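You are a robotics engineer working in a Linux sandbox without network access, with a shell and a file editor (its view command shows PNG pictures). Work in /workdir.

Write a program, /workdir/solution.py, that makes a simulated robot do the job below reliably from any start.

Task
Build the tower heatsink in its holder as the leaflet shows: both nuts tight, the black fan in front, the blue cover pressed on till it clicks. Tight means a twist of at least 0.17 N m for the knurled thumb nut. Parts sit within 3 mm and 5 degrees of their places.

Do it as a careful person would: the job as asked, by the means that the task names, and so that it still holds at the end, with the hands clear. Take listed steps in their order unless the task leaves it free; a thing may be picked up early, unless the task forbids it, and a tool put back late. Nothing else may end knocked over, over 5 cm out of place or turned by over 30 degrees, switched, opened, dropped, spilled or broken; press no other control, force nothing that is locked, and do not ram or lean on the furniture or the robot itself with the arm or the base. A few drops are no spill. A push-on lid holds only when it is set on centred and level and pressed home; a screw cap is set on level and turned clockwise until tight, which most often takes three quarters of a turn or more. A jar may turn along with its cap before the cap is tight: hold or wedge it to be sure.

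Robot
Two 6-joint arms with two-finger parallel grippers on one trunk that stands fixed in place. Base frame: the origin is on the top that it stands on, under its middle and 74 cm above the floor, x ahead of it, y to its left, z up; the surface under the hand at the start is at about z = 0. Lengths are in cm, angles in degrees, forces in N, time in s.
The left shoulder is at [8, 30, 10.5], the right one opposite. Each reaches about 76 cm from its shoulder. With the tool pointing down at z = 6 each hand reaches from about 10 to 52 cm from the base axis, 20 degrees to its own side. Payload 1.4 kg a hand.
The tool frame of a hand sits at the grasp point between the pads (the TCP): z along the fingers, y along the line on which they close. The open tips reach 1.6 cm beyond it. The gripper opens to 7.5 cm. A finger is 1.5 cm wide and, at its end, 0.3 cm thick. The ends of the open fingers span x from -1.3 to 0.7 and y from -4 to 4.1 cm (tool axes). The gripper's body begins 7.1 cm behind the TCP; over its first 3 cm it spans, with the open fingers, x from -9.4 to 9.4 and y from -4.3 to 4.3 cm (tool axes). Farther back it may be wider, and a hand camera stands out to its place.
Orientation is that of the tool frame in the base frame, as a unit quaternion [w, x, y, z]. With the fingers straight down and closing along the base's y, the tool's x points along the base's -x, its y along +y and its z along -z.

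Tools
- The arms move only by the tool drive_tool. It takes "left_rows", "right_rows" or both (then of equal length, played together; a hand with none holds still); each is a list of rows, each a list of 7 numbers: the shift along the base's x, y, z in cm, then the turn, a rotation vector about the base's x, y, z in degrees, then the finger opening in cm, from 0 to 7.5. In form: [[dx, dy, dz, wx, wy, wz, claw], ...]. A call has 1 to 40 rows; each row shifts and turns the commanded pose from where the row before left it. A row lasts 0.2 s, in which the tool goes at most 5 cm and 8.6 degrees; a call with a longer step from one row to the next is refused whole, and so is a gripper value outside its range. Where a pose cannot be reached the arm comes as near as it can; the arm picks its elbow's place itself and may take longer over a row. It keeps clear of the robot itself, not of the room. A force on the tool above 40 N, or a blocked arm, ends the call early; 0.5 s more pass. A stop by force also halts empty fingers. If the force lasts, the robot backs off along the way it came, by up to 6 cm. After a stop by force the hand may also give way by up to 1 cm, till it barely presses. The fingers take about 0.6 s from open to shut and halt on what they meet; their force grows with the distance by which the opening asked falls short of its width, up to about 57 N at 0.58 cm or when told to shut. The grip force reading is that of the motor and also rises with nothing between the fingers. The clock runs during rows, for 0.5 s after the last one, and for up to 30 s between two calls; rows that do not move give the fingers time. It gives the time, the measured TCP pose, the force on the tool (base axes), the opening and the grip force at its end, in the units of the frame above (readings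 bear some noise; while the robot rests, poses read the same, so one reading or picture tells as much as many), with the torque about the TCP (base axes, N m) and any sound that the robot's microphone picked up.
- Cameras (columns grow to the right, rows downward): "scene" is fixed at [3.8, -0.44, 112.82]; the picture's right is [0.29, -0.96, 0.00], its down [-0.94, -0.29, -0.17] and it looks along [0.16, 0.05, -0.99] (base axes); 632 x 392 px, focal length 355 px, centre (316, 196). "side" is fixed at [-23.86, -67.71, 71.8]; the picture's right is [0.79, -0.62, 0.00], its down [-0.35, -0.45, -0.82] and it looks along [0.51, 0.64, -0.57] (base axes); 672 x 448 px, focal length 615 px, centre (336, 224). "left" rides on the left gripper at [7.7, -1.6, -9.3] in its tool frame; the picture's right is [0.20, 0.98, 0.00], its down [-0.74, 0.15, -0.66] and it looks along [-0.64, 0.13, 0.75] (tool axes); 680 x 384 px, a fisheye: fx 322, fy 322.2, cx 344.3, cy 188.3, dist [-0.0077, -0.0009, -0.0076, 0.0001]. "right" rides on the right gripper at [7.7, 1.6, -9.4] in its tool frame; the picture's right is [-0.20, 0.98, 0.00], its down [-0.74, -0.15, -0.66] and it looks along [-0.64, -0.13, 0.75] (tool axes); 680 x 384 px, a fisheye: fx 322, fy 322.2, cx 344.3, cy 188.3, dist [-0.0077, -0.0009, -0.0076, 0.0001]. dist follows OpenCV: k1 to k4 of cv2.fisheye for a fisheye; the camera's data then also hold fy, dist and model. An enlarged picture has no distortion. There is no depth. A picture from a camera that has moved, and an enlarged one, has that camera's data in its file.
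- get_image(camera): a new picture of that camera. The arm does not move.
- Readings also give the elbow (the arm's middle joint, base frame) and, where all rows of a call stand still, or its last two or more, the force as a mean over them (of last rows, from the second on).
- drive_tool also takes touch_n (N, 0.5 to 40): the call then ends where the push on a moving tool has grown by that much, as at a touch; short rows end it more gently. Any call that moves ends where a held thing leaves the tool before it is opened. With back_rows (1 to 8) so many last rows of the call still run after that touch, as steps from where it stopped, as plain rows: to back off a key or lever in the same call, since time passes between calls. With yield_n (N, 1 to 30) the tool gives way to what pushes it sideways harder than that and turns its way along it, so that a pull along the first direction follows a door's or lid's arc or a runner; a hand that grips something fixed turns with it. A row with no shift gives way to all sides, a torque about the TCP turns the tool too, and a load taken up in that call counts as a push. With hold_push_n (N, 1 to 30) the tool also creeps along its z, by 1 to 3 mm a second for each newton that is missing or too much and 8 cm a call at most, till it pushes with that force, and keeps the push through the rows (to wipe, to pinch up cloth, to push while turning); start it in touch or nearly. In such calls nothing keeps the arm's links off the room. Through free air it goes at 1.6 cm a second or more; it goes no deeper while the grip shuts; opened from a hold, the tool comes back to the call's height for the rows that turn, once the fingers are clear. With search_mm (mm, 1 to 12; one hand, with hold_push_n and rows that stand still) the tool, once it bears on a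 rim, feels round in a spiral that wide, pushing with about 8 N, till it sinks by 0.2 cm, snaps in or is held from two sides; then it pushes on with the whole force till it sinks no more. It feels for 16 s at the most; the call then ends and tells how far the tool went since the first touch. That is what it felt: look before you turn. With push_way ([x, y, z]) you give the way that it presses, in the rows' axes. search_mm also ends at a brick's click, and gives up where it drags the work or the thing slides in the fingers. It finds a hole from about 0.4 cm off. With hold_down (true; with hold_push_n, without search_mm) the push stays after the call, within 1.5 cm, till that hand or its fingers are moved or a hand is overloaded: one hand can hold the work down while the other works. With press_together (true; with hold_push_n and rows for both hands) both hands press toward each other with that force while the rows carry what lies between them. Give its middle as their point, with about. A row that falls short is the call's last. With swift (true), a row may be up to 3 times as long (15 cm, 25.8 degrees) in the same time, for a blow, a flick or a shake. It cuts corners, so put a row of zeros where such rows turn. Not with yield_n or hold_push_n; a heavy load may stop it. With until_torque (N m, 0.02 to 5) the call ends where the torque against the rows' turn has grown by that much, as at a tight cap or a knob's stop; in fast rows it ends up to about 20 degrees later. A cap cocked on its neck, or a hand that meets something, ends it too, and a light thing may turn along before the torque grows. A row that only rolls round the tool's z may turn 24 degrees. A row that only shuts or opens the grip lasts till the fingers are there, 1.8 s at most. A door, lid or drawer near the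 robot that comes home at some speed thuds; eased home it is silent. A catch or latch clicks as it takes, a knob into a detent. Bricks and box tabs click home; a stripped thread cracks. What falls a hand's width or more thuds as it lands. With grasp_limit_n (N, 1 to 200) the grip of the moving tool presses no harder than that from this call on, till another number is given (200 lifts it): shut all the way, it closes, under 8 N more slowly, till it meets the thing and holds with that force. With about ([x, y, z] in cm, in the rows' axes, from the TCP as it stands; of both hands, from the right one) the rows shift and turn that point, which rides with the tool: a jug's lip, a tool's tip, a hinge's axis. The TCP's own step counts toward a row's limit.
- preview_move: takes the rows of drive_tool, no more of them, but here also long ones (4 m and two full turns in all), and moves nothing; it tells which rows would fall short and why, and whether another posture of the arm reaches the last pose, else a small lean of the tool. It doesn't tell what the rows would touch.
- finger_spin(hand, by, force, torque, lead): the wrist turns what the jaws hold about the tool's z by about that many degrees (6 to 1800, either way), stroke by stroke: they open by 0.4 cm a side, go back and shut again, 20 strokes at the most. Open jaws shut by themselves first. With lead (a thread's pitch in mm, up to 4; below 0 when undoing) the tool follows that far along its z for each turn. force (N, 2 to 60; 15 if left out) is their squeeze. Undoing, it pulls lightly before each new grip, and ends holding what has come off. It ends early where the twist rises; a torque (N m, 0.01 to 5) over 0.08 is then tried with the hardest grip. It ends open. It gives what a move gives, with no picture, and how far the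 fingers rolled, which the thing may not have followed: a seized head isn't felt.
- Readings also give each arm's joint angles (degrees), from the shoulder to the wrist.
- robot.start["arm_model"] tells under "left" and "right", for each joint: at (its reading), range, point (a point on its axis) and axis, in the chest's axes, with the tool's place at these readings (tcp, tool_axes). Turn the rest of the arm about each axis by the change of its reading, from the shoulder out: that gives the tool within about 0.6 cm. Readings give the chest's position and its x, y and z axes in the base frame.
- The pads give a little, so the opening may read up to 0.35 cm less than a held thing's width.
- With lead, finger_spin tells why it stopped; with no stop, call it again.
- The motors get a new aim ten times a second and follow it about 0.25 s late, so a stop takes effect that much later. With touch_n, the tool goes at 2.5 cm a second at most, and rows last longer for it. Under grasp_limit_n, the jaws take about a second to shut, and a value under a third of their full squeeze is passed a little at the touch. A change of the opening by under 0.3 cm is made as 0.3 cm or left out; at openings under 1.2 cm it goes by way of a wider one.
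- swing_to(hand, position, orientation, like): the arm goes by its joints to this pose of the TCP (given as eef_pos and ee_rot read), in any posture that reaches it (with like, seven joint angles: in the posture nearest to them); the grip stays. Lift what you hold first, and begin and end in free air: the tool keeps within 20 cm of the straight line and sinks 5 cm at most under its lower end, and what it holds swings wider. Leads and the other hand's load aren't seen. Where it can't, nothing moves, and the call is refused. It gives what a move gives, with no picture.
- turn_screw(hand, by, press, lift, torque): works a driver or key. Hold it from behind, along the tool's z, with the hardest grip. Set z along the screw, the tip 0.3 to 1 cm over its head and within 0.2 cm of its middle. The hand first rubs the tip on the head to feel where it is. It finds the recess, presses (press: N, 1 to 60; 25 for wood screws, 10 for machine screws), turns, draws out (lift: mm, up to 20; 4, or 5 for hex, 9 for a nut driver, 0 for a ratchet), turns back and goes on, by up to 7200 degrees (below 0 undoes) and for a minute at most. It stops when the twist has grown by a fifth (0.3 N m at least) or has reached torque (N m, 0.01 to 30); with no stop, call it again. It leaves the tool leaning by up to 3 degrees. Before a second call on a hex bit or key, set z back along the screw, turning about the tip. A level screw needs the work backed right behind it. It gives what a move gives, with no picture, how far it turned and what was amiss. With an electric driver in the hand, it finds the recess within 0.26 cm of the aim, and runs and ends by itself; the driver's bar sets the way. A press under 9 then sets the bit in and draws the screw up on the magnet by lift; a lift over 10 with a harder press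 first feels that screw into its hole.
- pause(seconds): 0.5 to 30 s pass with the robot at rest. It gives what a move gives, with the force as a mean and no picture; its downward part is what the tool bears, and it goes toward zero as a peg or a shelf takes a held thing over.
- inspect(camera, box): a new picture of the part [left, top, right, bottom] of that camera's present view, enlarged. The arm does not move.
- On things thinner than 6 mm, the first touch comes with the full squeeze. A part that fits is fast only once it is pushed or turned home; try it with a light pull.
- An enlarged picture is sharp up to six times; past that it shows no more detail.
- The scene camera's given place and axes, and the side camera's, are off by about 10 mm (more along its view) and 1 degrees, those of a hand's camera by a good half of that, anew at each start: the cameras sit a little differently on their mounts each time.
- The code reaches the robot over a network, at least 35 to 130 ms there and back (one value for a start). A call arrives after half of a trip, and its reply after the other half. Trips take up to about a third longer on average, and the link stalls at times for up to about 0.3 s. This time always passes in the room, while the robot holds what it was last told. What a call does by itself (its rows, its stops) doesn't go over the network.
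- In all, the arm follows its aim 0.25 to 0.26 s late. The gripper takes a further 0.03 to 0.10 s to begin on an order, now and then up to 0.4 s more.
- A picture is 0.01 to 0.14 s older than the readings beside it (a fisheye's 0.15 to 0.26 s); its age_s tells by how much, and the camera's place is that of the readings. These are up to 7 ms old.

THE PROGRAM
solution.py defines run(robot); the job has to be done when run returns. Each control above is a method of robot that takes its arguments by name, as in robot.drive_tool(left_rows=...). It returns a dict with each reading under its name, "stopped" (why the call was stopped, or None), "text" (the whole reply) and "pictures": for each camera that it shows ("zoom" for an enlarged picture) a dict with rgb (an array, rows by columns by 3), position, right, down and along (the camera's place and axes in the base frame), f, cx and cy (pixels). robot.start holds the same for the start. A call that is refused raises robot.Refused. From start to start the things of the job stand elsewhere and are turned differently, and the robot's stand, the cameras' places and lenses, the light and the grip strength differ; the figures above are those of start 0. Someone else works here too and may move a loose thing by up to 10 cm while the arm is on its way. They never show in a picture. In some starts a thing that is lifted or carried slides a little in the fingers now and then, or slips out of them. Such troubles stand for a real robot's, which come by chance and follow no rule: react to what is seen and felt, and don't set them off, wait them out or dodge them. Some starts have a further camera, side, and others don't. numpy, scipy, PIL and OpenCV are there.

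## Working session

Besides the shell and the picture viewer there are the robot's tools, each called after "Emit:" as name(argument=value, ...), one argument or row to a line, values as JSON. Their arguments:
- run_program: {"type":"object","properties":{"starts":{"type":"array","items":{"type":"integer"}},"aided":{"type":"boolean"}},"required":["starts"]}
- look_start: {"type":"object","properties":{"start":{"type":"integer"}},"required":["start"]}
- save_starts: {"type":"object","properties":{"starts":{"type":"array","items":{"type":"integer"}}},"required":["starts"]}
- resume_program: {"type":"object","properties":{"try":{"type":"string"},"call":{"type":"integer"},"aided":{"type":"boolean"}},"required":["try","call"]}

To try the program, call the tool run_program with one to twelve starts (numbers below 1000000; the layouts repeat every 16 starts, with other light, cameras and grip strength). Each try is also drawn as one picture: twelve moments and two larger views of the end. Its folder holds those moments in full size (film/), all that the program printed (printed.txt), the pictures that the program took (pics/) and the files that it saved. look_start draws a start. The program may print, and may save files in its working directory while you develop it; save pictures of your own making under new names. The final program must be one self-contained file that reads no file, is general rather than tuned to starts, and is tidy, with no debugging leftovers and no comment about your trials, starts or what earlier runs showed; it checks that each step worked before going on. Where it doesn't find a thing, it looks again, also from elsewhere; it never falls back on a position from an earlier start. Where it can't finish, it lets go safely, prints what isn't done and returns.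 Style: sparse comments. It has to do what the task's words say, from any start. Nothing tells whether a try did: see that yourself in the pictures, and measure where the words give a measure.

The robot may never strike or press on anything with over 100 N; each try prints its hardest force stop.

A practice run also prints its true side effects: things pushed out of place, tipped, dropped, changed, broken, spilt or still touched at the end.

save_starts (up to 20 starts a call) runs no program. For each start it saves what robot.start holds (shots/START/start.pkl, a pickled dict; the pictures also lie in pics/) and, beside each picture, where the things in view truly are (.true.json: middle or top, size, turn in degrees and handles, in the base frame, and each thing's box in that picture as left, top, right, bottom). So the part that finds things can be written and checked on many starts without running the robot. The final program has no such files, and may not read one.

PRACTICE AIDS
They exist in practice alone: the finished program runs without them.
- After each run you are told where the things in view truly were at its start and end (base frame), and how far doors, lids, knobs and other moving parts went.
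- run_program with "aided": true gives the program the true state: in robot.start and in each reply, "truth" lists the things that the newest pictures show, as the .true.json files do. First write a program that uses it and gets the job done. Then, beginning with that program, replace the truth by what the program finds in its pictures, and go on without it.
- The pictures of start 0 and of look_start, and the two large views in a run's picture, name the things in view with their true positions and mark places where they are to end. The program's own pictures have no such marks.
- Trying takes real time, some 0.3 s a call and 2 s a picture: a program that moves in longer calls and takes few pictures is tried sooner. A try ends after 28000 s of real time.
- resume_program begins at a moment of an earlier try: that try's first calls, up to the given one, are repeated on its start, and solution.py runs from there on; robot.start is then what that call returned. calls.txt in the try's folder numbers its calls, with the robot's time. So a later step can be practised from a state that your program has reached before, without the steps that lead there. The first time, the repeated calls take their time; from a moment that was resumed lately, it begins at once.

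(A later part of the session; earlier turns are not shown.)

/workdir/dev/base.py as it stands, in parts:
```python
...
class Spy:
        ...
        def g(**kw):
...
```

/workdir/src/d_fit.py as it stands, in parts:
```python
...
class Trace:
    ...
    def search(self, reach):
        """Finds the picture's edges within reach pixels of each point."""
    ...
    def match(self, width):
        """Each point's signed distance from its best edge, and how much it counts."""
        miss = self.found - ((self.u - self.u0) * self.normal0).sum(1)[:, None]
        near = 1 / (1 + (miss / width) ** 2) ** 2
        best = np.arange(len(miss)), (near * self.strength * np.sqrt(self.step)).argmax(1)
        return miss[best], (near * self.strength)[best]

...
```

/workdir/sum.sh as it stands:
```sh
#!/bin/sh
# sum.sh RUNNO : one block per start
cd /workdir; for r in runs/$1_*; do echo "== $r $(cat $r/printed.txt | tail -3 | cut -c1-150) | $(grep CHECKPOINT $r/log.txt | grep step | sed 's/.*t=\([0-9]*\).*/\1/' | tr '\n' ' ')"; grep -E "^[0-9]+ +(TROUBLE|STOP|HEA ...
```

Emit:
run_program(
  starts=[27,31,33,34,39,45],
)

```text
start 27: the program ran to its end; ended at 1481 s after 722 calls; force stops 0; side effects: none; picture: runs/053_start27/film.png
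truly, at the start (base frame, cm): copper base block middle [26.8, 19.5, 1.6], turned -121.0 degrees; looped heat pipe middle [40.6, 18.5, 7.0], turned -90.0 degrees; looped heat pipe middle [44.4, 18.5, 7.0], turned -90.0 degrees; looped heat pipe middle [48.4, 18.5, 7.0], turned -90.0 degrees; clamp bar middle [58.4, 25.6, 0.9], turned 130.0 degrees; fin pack middle [16.9, -27.7, 1.0], turned 17.0 degrees; fin pack middle [20.5, -6.6, 1.0], turned 42.0 degrees; fin pack middle [29.0, -24.7, 1.0], turned 92.0 degrees; fin pack middle [30.6, -39.0, 1.0], turned -97.0 degrees; slide-on fan middle [43.7, -24.0, 4.2], turned -88.0 degrees; slide-on fan middle [51.8, -36.5, 4.2], turned 3.0 degrees; knurled thumb nut middle [17.6, 1.2, 0.7], turned -97.0 degrees; knurled thumb nut middle [29.6, 3.2, 0.7], turned 108.0 degrees; top cover middle [42.1, 4.1, 0.7], turned -116.0 degrees; carton middle [48.0, 43.5, 4.5], turned 0.0 degrees; tower heatsink leaflet middle [61.2, -6.0, 13.3], turned -92.0 degrees
truly, at the end (base frame, cm): copper base block middle [37.0, -10.5, 2.4], turned 89.0 degrees; looped heat pipe middle [38.5, -10.5, 7.6], turned -90.0 degrees; looped heat pipe middle [37.0, -10.5, 7.6], turned -90.0 degrees; looped heat pipe middle [35.5, -10.5, 7.6], turned -90.0 degrees; clamp bar middle [37.0, -10.5, 3.1], turned -91.0 degrees; fin pack middle [37.0, -10.5, 9.8], turned -90.0 degrees; fin pack middle [37.0, -10.5, 7.8], turned 90.0 degrees; fin pack middle [37.0, -10.5, 5.8], turned 90.0 degrees; fin pack middle [37.0, -10.5, 11.8], turned 90.0 degrees; slide-on fan middle [33.6, -10.5, 8.9], turned -90.0 degrees; slide-on fan middle [40.3, -10.5, 8.9], turned 90.0 degrees; knurled thumb nut middle [41.2, -10.5, 3.7], turned -108.0 degrees; knurled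 thumb nut middle [32.8, -10.4, 3.7], turned 91.0 degrees; top cover middle [37.0, -10.5, 13.5], turned -90.0 degrees; carton middle [48.0, -59.5, 4.5], turned 0.0 degrees; carton middle [48.0, 43.5, 4.5], turned 0.0 degrees
The heatsink is built.

start 31: the program ran to its end; ended at 1526 s after 753 calls; force stops 0; side effects: none; picture: runs/053_start31/film.png
truly, at the start (base frame, cm): copper base block middle [38.3, 28.8, 1.6], turned -60.0 degrees; looped heat pipe middle [40.6, 18.5, 7.0], turned -90.0 degrees; looped heat pipe middle [44.4, 18.5, 7.0], turned -90.0 degrees; looped heat pipe middle [48.4, 18.5, 7.0], turned -90.0 degrees; clamp bar middle [16.1, 20.9, 0.9], turned -132.0 degrees; fin pack middle [36.6, -32.7, 1.0], turned -115.0 degrees; fin pack middle [19.2, -12.7, 1.0], turned 123.0 degrees; fin pack middle [37.2, -44.4, 1.0], turned -62.0 degrees; fin pack middle [21.6, -28.4, 1.0], turned -75.0 degrees; slide-on fan middle [46.8, -23.1, 4.2], turned -109.0 degrees; slide-on fan middle [47.9, -37.9, 4.2], turned -10.0 degrees; knurled thumb nut middle [34.9, 13.0, 0.7], turned -118.0 degrees; knurled thumb nut middle [25.6, -4.3, 0.7], turned -18.0 degrees; top cover middle [43.1, 3.7, 0.7], turned -18.0 degrees; carton middle [48.0, 43.5, 4.5], turned 0.0 degrees; carton middle [48.0, -59.5, 4.5], turned 0.0 degrees
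truly, at the end (base frame, cm): copper base block middle [37.0, -10.5, 2.4], turned 89.0 degrees; looped heat pipe middle [38.5, -10.5, 7.6], turned -90.0 degrees; looped heat pipe middle [37.0, -10.5, 7.6], turned -90.0 degrees; looped heat pipe middle [35.5, -10.5, 7.6], turned -90.0 degrees; clamp bar middle [37.1, -10.4, 3.1], turned 89.0 degrees; fin pack middle [37.0, -10.5, 7.8], turned -90.0 degrees; fin pack middle [37.0, -10.5, 5.8], turned 90.0 degrees; fin pack middle [37.0, -10.5, 11.8], turned 90.0 degrees; fin pack middle [37.0, -10.5, 9.8], turned 90.0 degrees; slide-on fan middle [33.7, -10.5, 8.9], turned -90.0 degrees; slide-on fan middle [40.3, -10.5, 8.9], turned 90.0 degrees; knurled thumb nut middle [41.2, -10.6, 3.7], turned -119.0 degrees; knurled thumb nut middle [32.8, -10.4, 3.7], turned -23.0 degrees; top cover middle [37.0, -10.5, 13.5], turned 90.0 degrees
The heatsink is built.

start 33: the program ran to its end; ended at 1663 s after 842 calls; force stops 0; side effects: none; picture: runs/053_start33/film.png
truly, at the start (base frame, cm): copper base block middle [63.6, 23.6, 1.6], turned 107.0 degrees; looped heat pipe middle [40.6, 18.5, 7.0], turned -90.0 degrees; looped heat pipe middle [44.4, 18.5, 7.0], turned -90.0 degrees; looped heat pipe middle [48.4, 18.5, 7.0], turned -90.0 degrees; clamp bar middle [18.1, 24.9, 0.9], turned -64.0 degrees; fin pack middle [21.7, -39.8, 1.0], turned 157.0 degrees; fin pack middle [18.3, -12.4, 1.0], turned -103.0 degrees; fin pack middle [36.0, -27.8, 1.0], turned 15.0 degrees; fin pack middle [35.6, -38.9, 1.0], turned -93.0 degrees; slide-on fan middle [46.7, -20.6, 4.2], turned 85.0 degrees; slide-on fan middle [52.4, -40.2, 4.2], turned 27.0 degrees; knurled thumb nut middle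 [24.2, 5.3, 0.7], turned -26.0 degrees; knurled thumb nut middle [22.8, -1.6, 0.7], turned -96.0 degrees; top cover middle [45.5, 6.0, 0.7], turned -72.0 degrees; carton middle [48.0, 43.5, 4.5], turned 0.0 degrees; tower heatsink leaflet middle [60.6, -9.4, 13.3], turned -91.0 degrees
truly, at the end (base frame, cm): copper base block middle [37.0, -10.5, 2.4], turned -91.0 degrees; looped heat pipe middle [38.5, -10.5, 7.6], turned -90.0 degrees; looped heat pipe middle [37.0, -10.5, 7.6], turned -90.0 degrees; looped heat pipe middle [35.5, -10.5, 7.6], turned -90.0 degrees; clamp bar middle [36.9, -10.5, 3.1], turned -91.0 degrees; fin pack middle [37.0, -10.5, 11.8], turned 90.0 degrees; fin pack middle [37.0, -10.5, 7.8], turned -90.0 degrees; fin pack middle [37.0, -10.5, 5.8], turned 90.0 degrees; fin pack middle [37.0, -10.5, 9.8], turned 90.0 degrees; slide-on fan middle [33.7, -10.5, 8.9], turned -90.0 degrees; slide-on fan middle [40.3, -10.5, 8.9], turned 90.0 degrees; knurled thumb nut middle [41.2, -10.6, 3.7], turned -163.0 degrees; knurled thumb nut middle [32.8, -10.4, 3.7], turned -106.0 degrees; top cover middle [37.0, -10.5, 13.5], turned -90.0 degrees; carton middle [48.0, -59.5, 4.5], turned 0.0 degrees
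The heatsink is built.

start 34: the program ran to its end; ended at 479 s after 259 calls; force stops 7, the hardest at 47 N; side effects: none; picture: runs/053_start34/film.png
truly, at the start (base frame, cm): copper base block middle [25.8, 27.1, 1.6], turned 16.0 degrees; looped heat pipe middle [35.6, 23.5, 7.0], turned -90.0 degrees; looped heat pipe middle [39.4, 23.5, 7.0], turned -90.0 degrees; looped heat pipe middle [43.4, 23.5, 7.0], turned -90.0 degrees; clamp bar middle [49.4, 33.8, 0.9], turned 85.0 degrees; fin pack middle [17.7, -40.2, 1.0], turned -158.0 degrees; fin pack middle [9.2, 0.9, 1.0], turned 80.0 degrees; fin pack middle [41.0, -26.6, 1.0], turned 94.0 degrees; fin pack middle [9.8, -15.2, 1.0], turned 89.0 degrees; slide-on fan middle [30.0, -25.1, 4.2], turned 26.0 degrees; slide-on fan middle [33.2, -35.7, 4.2], turned -74.0 degrees; knurled thumb nut middle [15.4, 9.2, 0.7], turned -71.0 degrees; knurled thumb nut middle [19.0, -0.8, 0.7], turned -61.0 degrees; top cover middle [38.4, 8.2, 0.7], turned -92.0 degrees; carton middle [43.0, 48.5, 4.5], turned 0.0 degrees; carton middle [43.0, -54.5, 4.5], turned 0.0 degrees
truly, at the end (base frame, cm): copper base block middle [32.0, -5.5, 2.4], turned -90.0 degrees; looped heat pipe middle [33.4, -5.5, 7.6], turned -90.0 degrees; looped heat pipe middle [32.0, -5.5, 7.6], turned -90.0 degrees; looped heat pipe middle [30.4, -5.8, 8.0], turned -90.0 degrees; clamp bar middle [32.1, -5.6, 3.5], turned -90.0 degrees; fin pack middle [17.7, -40.2, 1.0], turned -158.0 degrees; fin pack middle [9.2, 0.9, 1.0], turned 80.0 degrees; fin pack middle [41.0, -26.6, 1.0], turned 94.0 degrees; fin pack middle [9.8, -15.2, 1.0], turned 89.0 degrees; slide-on fan middle [30.0, -25.1, 4.2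], turned 26.0 degrees; slide-on fan middle [33.2, -35.7, 4.2], turned -74.0 degrees; knurled thumb nut middle [15.4, 9.2, 0.7], turned -71.0 degrees; knurled thumb nut middle [21.7, 0.9, 0.7], turned 78.0 degrees; top cover middle [38.4, 8.2, 0.7], turned -92.0 degrees; carton middle [43.0, -54.5, 4.5], turned 0.0 degrees; carton middle [43.0, 48.5, 4.5], turned 0.0 degrees
Stopped: the right arm is held up. Not done: the front nut, the back nut, the fin packs, the white fan, the black fan, the cover, pressing the cover on

start 39: the program ran to its end; ended at 1503 s after 724 calls; force stops 0; side effects: none; picture: runs/053_start39/film.png
truly, at the start (base frame, cm): copper base block middle [15.3, -6.5, 1.6], turned 46.0 degrees; looped heat pipe middle [40.6, 18.5, 7.0], turned -90.0 degrees; looped heat pipe middle [44.4, 18.5, 7.0], turned -90.0 degrees; looped heat pipe middle [48.4, 18.5, 7.0], turned -90.0 degrees; clamp bar middle [31.9, 27.8, 0.9], turned 112.0 degrees; fin pack middle [58.9, -37.7, 1.0], turned 169.0 degrees; fin pack middle [32.6, -41.4, 1.0], turned -38.0 degrees; fin pack middle [22.1, -23.6, 1.0], turned 21.0 degrees; fin pack middle [17.2, -35.1, 1.0], turned 82.0 degrees; slide-on fan middle [43.8, -24.1, 4.2], turned -97.0 degrees; slide-on fan middle [43.1, -40.8, 4.2], turned -111.0 degrees; knurled thumb nut middle [25.9, -0.1, 0.7], turned -176.0 degrees; knurled thumb nut middle [34.1, 7.7, 0.7], turned 137.0 degrees; top cover middle [46.0, 6.2, 0.7], turned -80.0 degrees; carton middle [48.0, 43.5, 4.5], turned 0.0 degrees; carton middle [48.0, -59.5, 4.5], turned 0.0 degrees
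truly, at the end (base frame, cm): copper base block middle [37.0, -10.5, 2.4], turned 89.0 degrees; looped heat pipe middle [38.5, -10.5, 7.6], turned -90.0 degrees; looped heat pipe middle [37.0, -10.5, 7.6], turned -90.0 degrees; looped heat pipe middle [35.5, -10.5, 7.6], turned -90.0 degrees; clamp bar middle [37.1, -10.5, 3.1], turned 89.0 degrees; fin pack middle [37.0, -10.5, 11.8], turned -90.0 degrees; fin pack middle [37.0, -10.5, 7.8], turned 90.0 degrees; fin pack middle [37.0, -10.5, 5.8], turned 90.0 degrees; fin pack middle [37.0, -10.5, 9.8], turned -90.0 degrees; slide-on fan middle [33.6, -10.5, 8.9], turned -90.0 degrees; slide-on fan middle [40.3, -10.6, 8.9], turned 90.0 degrees; knurled thumb nut middle [32.8, -10.4, 3.7], turned 178.0 degrees; knurled thumb nut middle [41.2, -10.6, 3.7], turned -42.0 degrees; top cover middle [37.0, -10.5, 13.5], turned -90.0 degrees; carton middle [48.0, 43.5, 4.5], turned 0.0 degrees; carton middle [48.0, -59.5, 4.5], turned 0.0 degrees
The heatsink is built.

start 45: the program ran to its end; ended at 1462 s after 717 calls; force stops 0; side effects: none; picture: runs/053_start45/film.png
truly, at the start (base frame, cm): copper base block middle [13.0, 6.9, 1.6], turned 51.0 degrees; looped heat pipe middle [40.6, 18.5, 7.0], turned -90.0 degrees; looped heat pipe middle [44.4, 18.5, 7.0], turned -90.0 degrees; looped heat pipe middle [48.4, 18.5, 7.0], turned -90.0 degrees; clamp bar middle [19.8, 26.7, 0.9], turned -16.0 degrees; fin pack middle [38.7, -36.6, 1.0], turned 166.0 degrees; fin pack middle [19.7, -14.0, 1.0], turned 95.0 degrees; fin pack middle [31.8, -23.5, 1.0], turned -38.0 degrees; fin pack middle [20.2, -31.5, 1.0], turned -119.0 degrees; slide-on fan middle [45.9, -26.0, 4.2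], turned -105.0 degrees; slide-on fan middle [52.5, -41.8, 4.2], turned 122.0 degrees; knurled thumb nut middle [16.1, -0.6, 0.7], turned -104.0 degrees; knurled thumb nut middle [28.8, 5.8, 0.7], turned -100.0 degrees; top cover middle [41.7, 2.5, 0.7], turned -97.0 degrees; carton middle [48.0, 43.5, 4.5], turned 0.0 degrees; tower heatsink leaflet middle [62.0, -11.7, 13.3], turned -90.0 degrees
truly, at the end (base frame, cm): copper base block middle [37.0, -10.5, 2.4], turned 90.0 degrees; looped heat pipe middle [37.0, -10.5, 7.6], turned -90.0 degrees; clamp bar middle [37.0, -10.5, 3.1], turned 89.0 degrees; fin pack middle [37.0, -10.5, 9.8], turned -90.0 degrees; fin pack middle [37.0, -10.5, 7.8], turned 90.0 degrees; fin pack middle [37.0, -10.5, 5.8], turned 90.0 degrees; fin pack middle [37.0, -10.5, 11.8], turned -90.0 degrees; slide-on fan middle [33.6, -10.5, 8.9], turned -90.0 degrees; slide-on fan middle [40.3, -10.5, 8.9], turned 90.0 degrees; knurled thumb nut middle [41.2, -10.5, 3.7], turned -108.0 degrees; knurled thumb nut middle [32.8, -10.5, 3.7], turned -137.0 degrees; top cover middle [37.0, -10.5, 13.5], turned -90.0 degrees; carton middle [48.0, 43.5, 4.5], turned 0.0 degrees
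The heatsink is built.
```

```bash
cd /workdir; ./sum.sh 053; awk '/CHECKPOINT step03/{f=1} f' runs/053_start34/log.txt | grep -v "^[0-9]* fix" | cut -c1-170 | head -60
```

```text
== runs/053_start27 The heatsink is built. | 80 129 178 223 272 360 674 1010 1053 1103 1189 1240 1307 1372 1459 1476 
145 SLID;506 SLID;535 SLID;720 HEARD snap;

== runs/053_start31 The heatsink is built. | 75 155 203 250 300 390 732 1134 1176 1220 1267 1320 1384 1447 1503 1521 
692 SLID;751 HEARD snap;

== runs/053_start33 The heatsink is built. | 87 204 243 288 338 426 758 1200 1244 1295 1343 1409 1527 1594 1639 1658 
840 HEARD snap;

== runs/053_start34 Stopped: the right arm is held up. Not done: the front nut, the back nut, the fin packs, the white fan, the black fan, the cover, pressing the cover o | 78 126 175 219 264 354 
218 STOP (right hand): the held thing left the tool; the commanded pos;218 TROUBLE the nut slipped out of the fingers;220 slipped at [25.66 -4.51 6.29];224 STOP (right hand) 40 N ;224 TROUBLE the right arm met something on its way;227 STOP (right hand) 44 N ;227 TROUBLE the right arm met something on its way;235 STOP (right hand) 47 N ;235 TROUBLE the right arm is held up;244 STOP (right hand) 46 N ;244 TROUBLE the right arm is held up;249 STOP (right hand) 44 N ;249 TROUBLE the right arm is held up;252 STOP (right hand) 41 N ;252 TROUBLE the right arm met something on its way;257 STOP (right hand) 46 N ;257 TROUBLE the right arm is held up;257 GAVE UP the right arm is held up;

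== runs/053_start39 The heatsink is built. | 81 136 176 213 264 350 684 1010 1082 1133 1216 1265 1358 1422 1476 1498 
188 SLID;722 HEARD snap;

== runs/053_start45 The heatsink is built. | 83 136 176 216 257 346 675 997 1043 1087 1130 1177 1275 1344 1432 1457 
715 HEARD snap;

133 CHECKPOINT step03 t=219 real=203 cpu=30 rss=302
136 study pipe 0.86 0.86 [-0.15 -0.09  0.    0.   -0.    0.06]
139 study pipe 0.88 0.88 [ 0.    0.08  0.    0.   -0.    0.06]
141 grasp miss [ 0.08 -0.04  0.1   0.2  -0.41 -0.02]
142 width 6.50 6.59
144 grip pipe 0.70 [-0.04  0.02  0.06 -0.2  -0.95 -0.08] 0.70 [-0.05  0.02  0.08 -0.3  -1.09 -0.16]
144 CHECKPOINT held4 t=236 real=215 cpu=31 rss=302
150 grip pipe 0.54 [-0.04  0.03  0.08 -0.24 -0.84 -0.07] 0.54 [-0.32  0.01 -0.23 -0.69 -0.85 -0.55]
150 align [-0.04 -0.09 -0.04 -0.04  0.15  0.27] 
157 feed [0.  0.  2.7] [-0.03  0.05 -0.39  0.15  0.14  0.04] [ 0.11 -0.09 -0.21]
158 lower [ 0.03  0.02  0.    0.   -0.01  0.1 ] [-1.27 -0.13  5.53]
162 seated pipe 0.57 0.57 [-0.06 -0.02 -0.22 -0.11  0.97 -1.47] 
162 CHECKPOINT step04 t=264 real=241 cpu=34 rss=302
162 relay bar left 0.51 0 [24.91 10.36  0.  ] [  0.   0. 150.] True 90 25
162 rrt 1 2.20
165 study bar 0.70 0.70 [-0.14 -0.31 -0.    0.   -0.   -0.15]
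167 study bar 0.59 0.59 [-0.01  0.21  0.    0.    0.    0.17]
169 grasp miss [-0.02  0.04 -0.23 -0.46  0.47 -0.25]
170 width 4.29 4.40
172 grip bar 0.62 [-0.01  0.02  0.05 -0.15 -0.04  0.11] 0.62 [-0.01  0.02  0.06 -0.29 -0.17  0.05]
172 rrt 0 2.20
175 lower [-0.01  0.05  0.04  0.38  0.15 -0.03] [-1.   0.8 -1.5]
178 study bar 0.73 0.73 [-0.06 -0.03  0.   -0.    0.    0.22]
182 study bar 0.76 0.76 [ 0.01  0.11  0.   -0.   -0.    0.45]
184 study bar 0.65 0.65 [ 0.14 -0.05  0.   -0.   -0.   -0.12]
186 grasp miss [-0.08 -0.01 -0.09 -0.18 -0.35 -0.06]
187 width 2.70 2.80
189 grip bar 0.45 [ 0.06 -0.03 -0.04 -0.08  0.24 -0.63] 0.48 [ 0.08 -0.03 -0.1  -0.17  0.83 -0.79]
189 CHECKPOINT held5 t=325 real=286 cpu=39 rss=302
189 rrt 0 2.20
192 grip bar 0.58 [ 0.07 -0.03 -0.1  -0.07  0.58 -0.85] 0.58 [ 0.08 -0.03 -0.11 -0.08  0.68 -0.85]
192 align [-0.07 -0.01  0.04 -0.06 -0.19 -0.52] 
199 grip bar 0.51 [ 0.07 -0.03 -0.09 -0.11  0.47 -0.84] 0.53 [ 0.08 -0.02 -0.1  -0.17  0.58 -0.82]
199 align [-0.11  0.01  0.23  0.24  0.11 -0.33] 
202 feed [0.  0.  1.2] [ 0.04 -0.05 -0.47 -0.01 -0.12  0.22] [ 1.03  0.79 -0.14]
203 lower [ 0.01 -0.07 -0.06  0.1  -0.12  0.18] [1.06 0.39 4.99]
207 seated bar 0.58 0.58 [ 0.01 -0.04 -0.02  0.02 -0.03  0.2 ] 
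207 CHECKPOINT step05 t=354 real=316 cpu=43 rss=302
207 spans [114. 182.] [118. 180.] [124. 180.]
207 rrt 3 2.20
210 study nut 0.81 0.81 [-0.1 -0.  -0.   0.   0.   0. ]
212 study nut 0.75 0.75 [-0.08  0.06  0.    0.   -0.   -0.  ]
214 grasp miss [-0.03 -0.    0.02  0.2  -0.08 -0.31]
215 width 1.95 2.16
217 grip nut 0.58 [ 0.02 -0.01 -0.   -0.02 -0.11 -0.01] 0.59 [ 0.02 -0.01 -0.02 -0.27 -0.99 -0.11]
217 CHECKPOINT held6 t=373 real=331 cpu=45 rss=302
218 STOP stopped in row 5 (right hand): the held thing left the tool; the commanded pose is now the measured one
218 TROUBLE the nut slipped out of the fingers
220 slipped at [25.66 -4.51  6.29]
222 seated nut 0.20 0.20 [ 0.07 -0.07 -0.04  0.19  0.16  0.  ] 
224 STOP stopped in row 12 (right hand): the force on the tool passed its limit at 40 N (the readings are from after the stop); the commanded pose is now the m
224 TROUBLE the right arm met something on its way
226 seated nut 0.09 0.26 [-0.33  0.27  0.19  3.5   1.32 -0.  ] 
226 rrt 5 1.22
227 STOP stopped in row 17 (right hand): the force on the tool passed its limit at 44 N (the readings are from after the stop); the commanded pose is now the m
227 TROUBLE the right arm met something on its way
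229 seated nut 0.17 0.17 [-0.14 -0.   -0.05 -0.11 -0.99  0.  ] 
229 rrt 3 1.22
235 STOP stopped in row 3 (right hand): the force on the tool passed its limit at 47 N (the readings are from after the stop); the commanded pose is now the me
235 TROUBLE the right arm is held up
```

```bash
cd /workdir; python3 - <<'E'
import re,glob
import numpy as np
for f in sorted(glob.glob('/workdir/runs/0[45]*/moves.txt')):
    L=[l for l in open(f) if not l.startswith('#')]
    last=None
    for i,l in enumerate(L):
        m=re.match(r'(\d+) drive t(\d+) (.) n(\d+) d\[(.*?)\] c(\S+) (.*?)-> p\[(.*?)\] F.*? o(\S+) g(\S+)',l)
        if not m: continue
        p=np.array(m[8].split(),float)
        if m[4]=='2' and m[6]=='0.00' and not np.any(np.array(m[5].split(),float)): last=(int(m[1]),int(m[2]),p,m[9])
        if 'held thing left' in l and last: print(f[14:25],'w',last[3],'calls',int(m[1])-last[0],'dt',int(m[2])-last[1],'from',last[2],'at',p,re.search(r'row \d+',l) and re.search(r'row \d+',l)[0],'of',m[4])
E
```

```text
040_start3/ w 2.45 calls 3 dt 5 from [17.42  0.45  7.14] at [17.97  1.07 18.78] row 5 of 27
040_start4/ w 5.17 calls 3 dt 9 from [ 43.36 -42.9    1.88] at [19.25 -5.16 12.82] row 28 of 33
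040_start4/ w 5.11 calls 3 dt 7 from [ 59.31 -41.41   2.49] at [ 29.8  -35.07  18.41] row 15 of 40
040_start7/ w 5.12 calls 3 dt 5 from [ 22.02 -23.13   1.84] at [ 24.14 -15.68  11.49] row 6 of 18
041_start8/ w 2.06 calls 1 dt 2 from [40.15  0.89  2.52] at [40.19  0.81  5.64] row 7 of 7
042_start15 w 2.45 calls 3 dt 6 from [ 47.73 -38.39   6.48] at [ 39.33 -36.55  13.44] row 7 of 40
042_start4/ w 5.11 calls 3 dt 7 from [ 59.27 -41.41   2.43] at [ 29.87 -34.65  18.55] row 16 of 40
042_start4/ w 4.72 calls 3 dt 5 from [43.09  6.27  2.48] at [30.54  2.17  8.02] row 11 of 21
044_start17 w 5.14 calls 3 dt 4 from [ 21.61 -39.89   1.91] at [ 26.4  -34.11   7.4 ] row 6 of 31
044_start17 w 2.42 calls 3 dt 4 from [ 52.53 -40.86   7.61] at [ 46.63 -38.62  16.77] row 5 of 26
044_start17 w 2.45 calls 3 dt 4 from [16.48  0.78  7.41] at [17.3   1.31 10.51] row 5 of 17
044_start18 w 5.12 calls 1 dt 2 from [ 10.62 -13.66   2.42] at [ 10.71 -13.72   5.45] row 5 of 7
044_start18 w 2.45 calls 1 dt 2 from [ 29.95 -26.04   7.45] at [ 30.23 -26.07  10.94] row 7 of 7
044_start22 w 5.11 calls 1 dt 1 from [ 19.08 -15.64   2.52] at [ 19.22 -15.71   5.83] row 7 of 7
044_start22 w 5.11 calls 1 dt 1 from [ 19.38 -15.67   2.42] at [ 19.47 -15.6    5.97] row 7 of 7
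044_start23 w 2.43 calls 3 dt 10 from [ 42.32 -41.33   7.41] at [16.22  1.61 10.35] row 32 of 32
044_start23 w 0.47 calls 3 dt 8 from [16.52  7.4   5.19] at [20.34  6.39 10.59] row 16 of 33
046_start20 w 2.44 calls 1 dt 2 from [14.66 -0.04  8.18] at [14.67 -0.1  11.46] row 7 of 7
046_start22 w 5.11 calls 3 dt 6 from [ 20.4  -32.47   1.98] at [ 25.06 -25.56   9.27] row 10 of 32
048_start32 w 5.13 calls 3 dt 6 from [ 53.2  -31.93   1.76] at [ 45.89 -31.52  12.63] row 6 of 32
053_start34 w 1.95 calls 3 dt 4 from [18.44  0.58  2.78] at [25.01 -2.72  9.08] row 5 of 10
```

```bash
cd /workdir; ls; wc -l src/*; cat build.sh; cat final.py; cat dd.sh
```

```text
__pycache__
build.sh
d1.py
d10.py
d11.py
d12.py
d13.py
d2.py
d3.py
d4.py
d5.py
d6.py
d7.py
d8.py
d9.py
dd.sh
dev
dry.py
ed.py
final.py
last.sh
layouts.pkl
lg.sh
lint.py
mv.sh
off.py
old
pics
runs
shots
solution.py
src
start0
sum.sh
tools.py
v
vt.py
vw.py
   115 src/a_geo.py
   142 src/b_shape.py
   191 src/c_parts.py
   198 src/d_fit.py
    62 src/e_chain.py
   331 src/f_arm.py
   197 src/g_find.py
   286 src/h_bench.py
   414 src/i_hands.py
   344 src/j_steps.py
  2280 total
#!/bin/sh
cd /workdir; cat src/[a-y]_*.py dev/draw.py dev/base.py "$@" > solution.py; python3 -m py_compile solution.py
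import re,glob,py_compile
out=[]
for f in sorted(glob.glob('/workdir/src/[a-y]_*.py')):
    for l in open(f).read().splitlines():
        if re.match(r'\s*(note|snap|keep)\(',l) or l.endswith('# dev'): continue
        out.append(l)
s='\n'.join(out)+'\n'
s=re.sub(r'\n+(# -{20,})',r'\n\n\n\1',s)
open('/workdir/solution.py','w').write(s); py_compile.compile('/workdir/solution.py',doraise=True)
print(len(out),'lines; longest',max(map(len,out)))
for i,l in enumerate(s.splitlines()):
    if len(l)>120: print(i+1,len(l))
#!/bin/sh
# dd.sh A B : two dry runs in parallel
cd /workdir; export OMP_NUM_THREADS=1 OPENBLAS_NUM_THREADS=1
python3 dry.py "$1" > /tmp/a.txt 2>&1 & python3 dry.py "$2" > /tmp/b.txt 2>&1; wait; cat /tmp/a.txt /tmp/b.txt | sed 's/Not done.*//; s/The heatsink is built./ok/' | awk '/^==/{printf "\n%s",$0;next} /^   cpu/{printf "%s",$0;next} {printf "\n%s",$0}'
```

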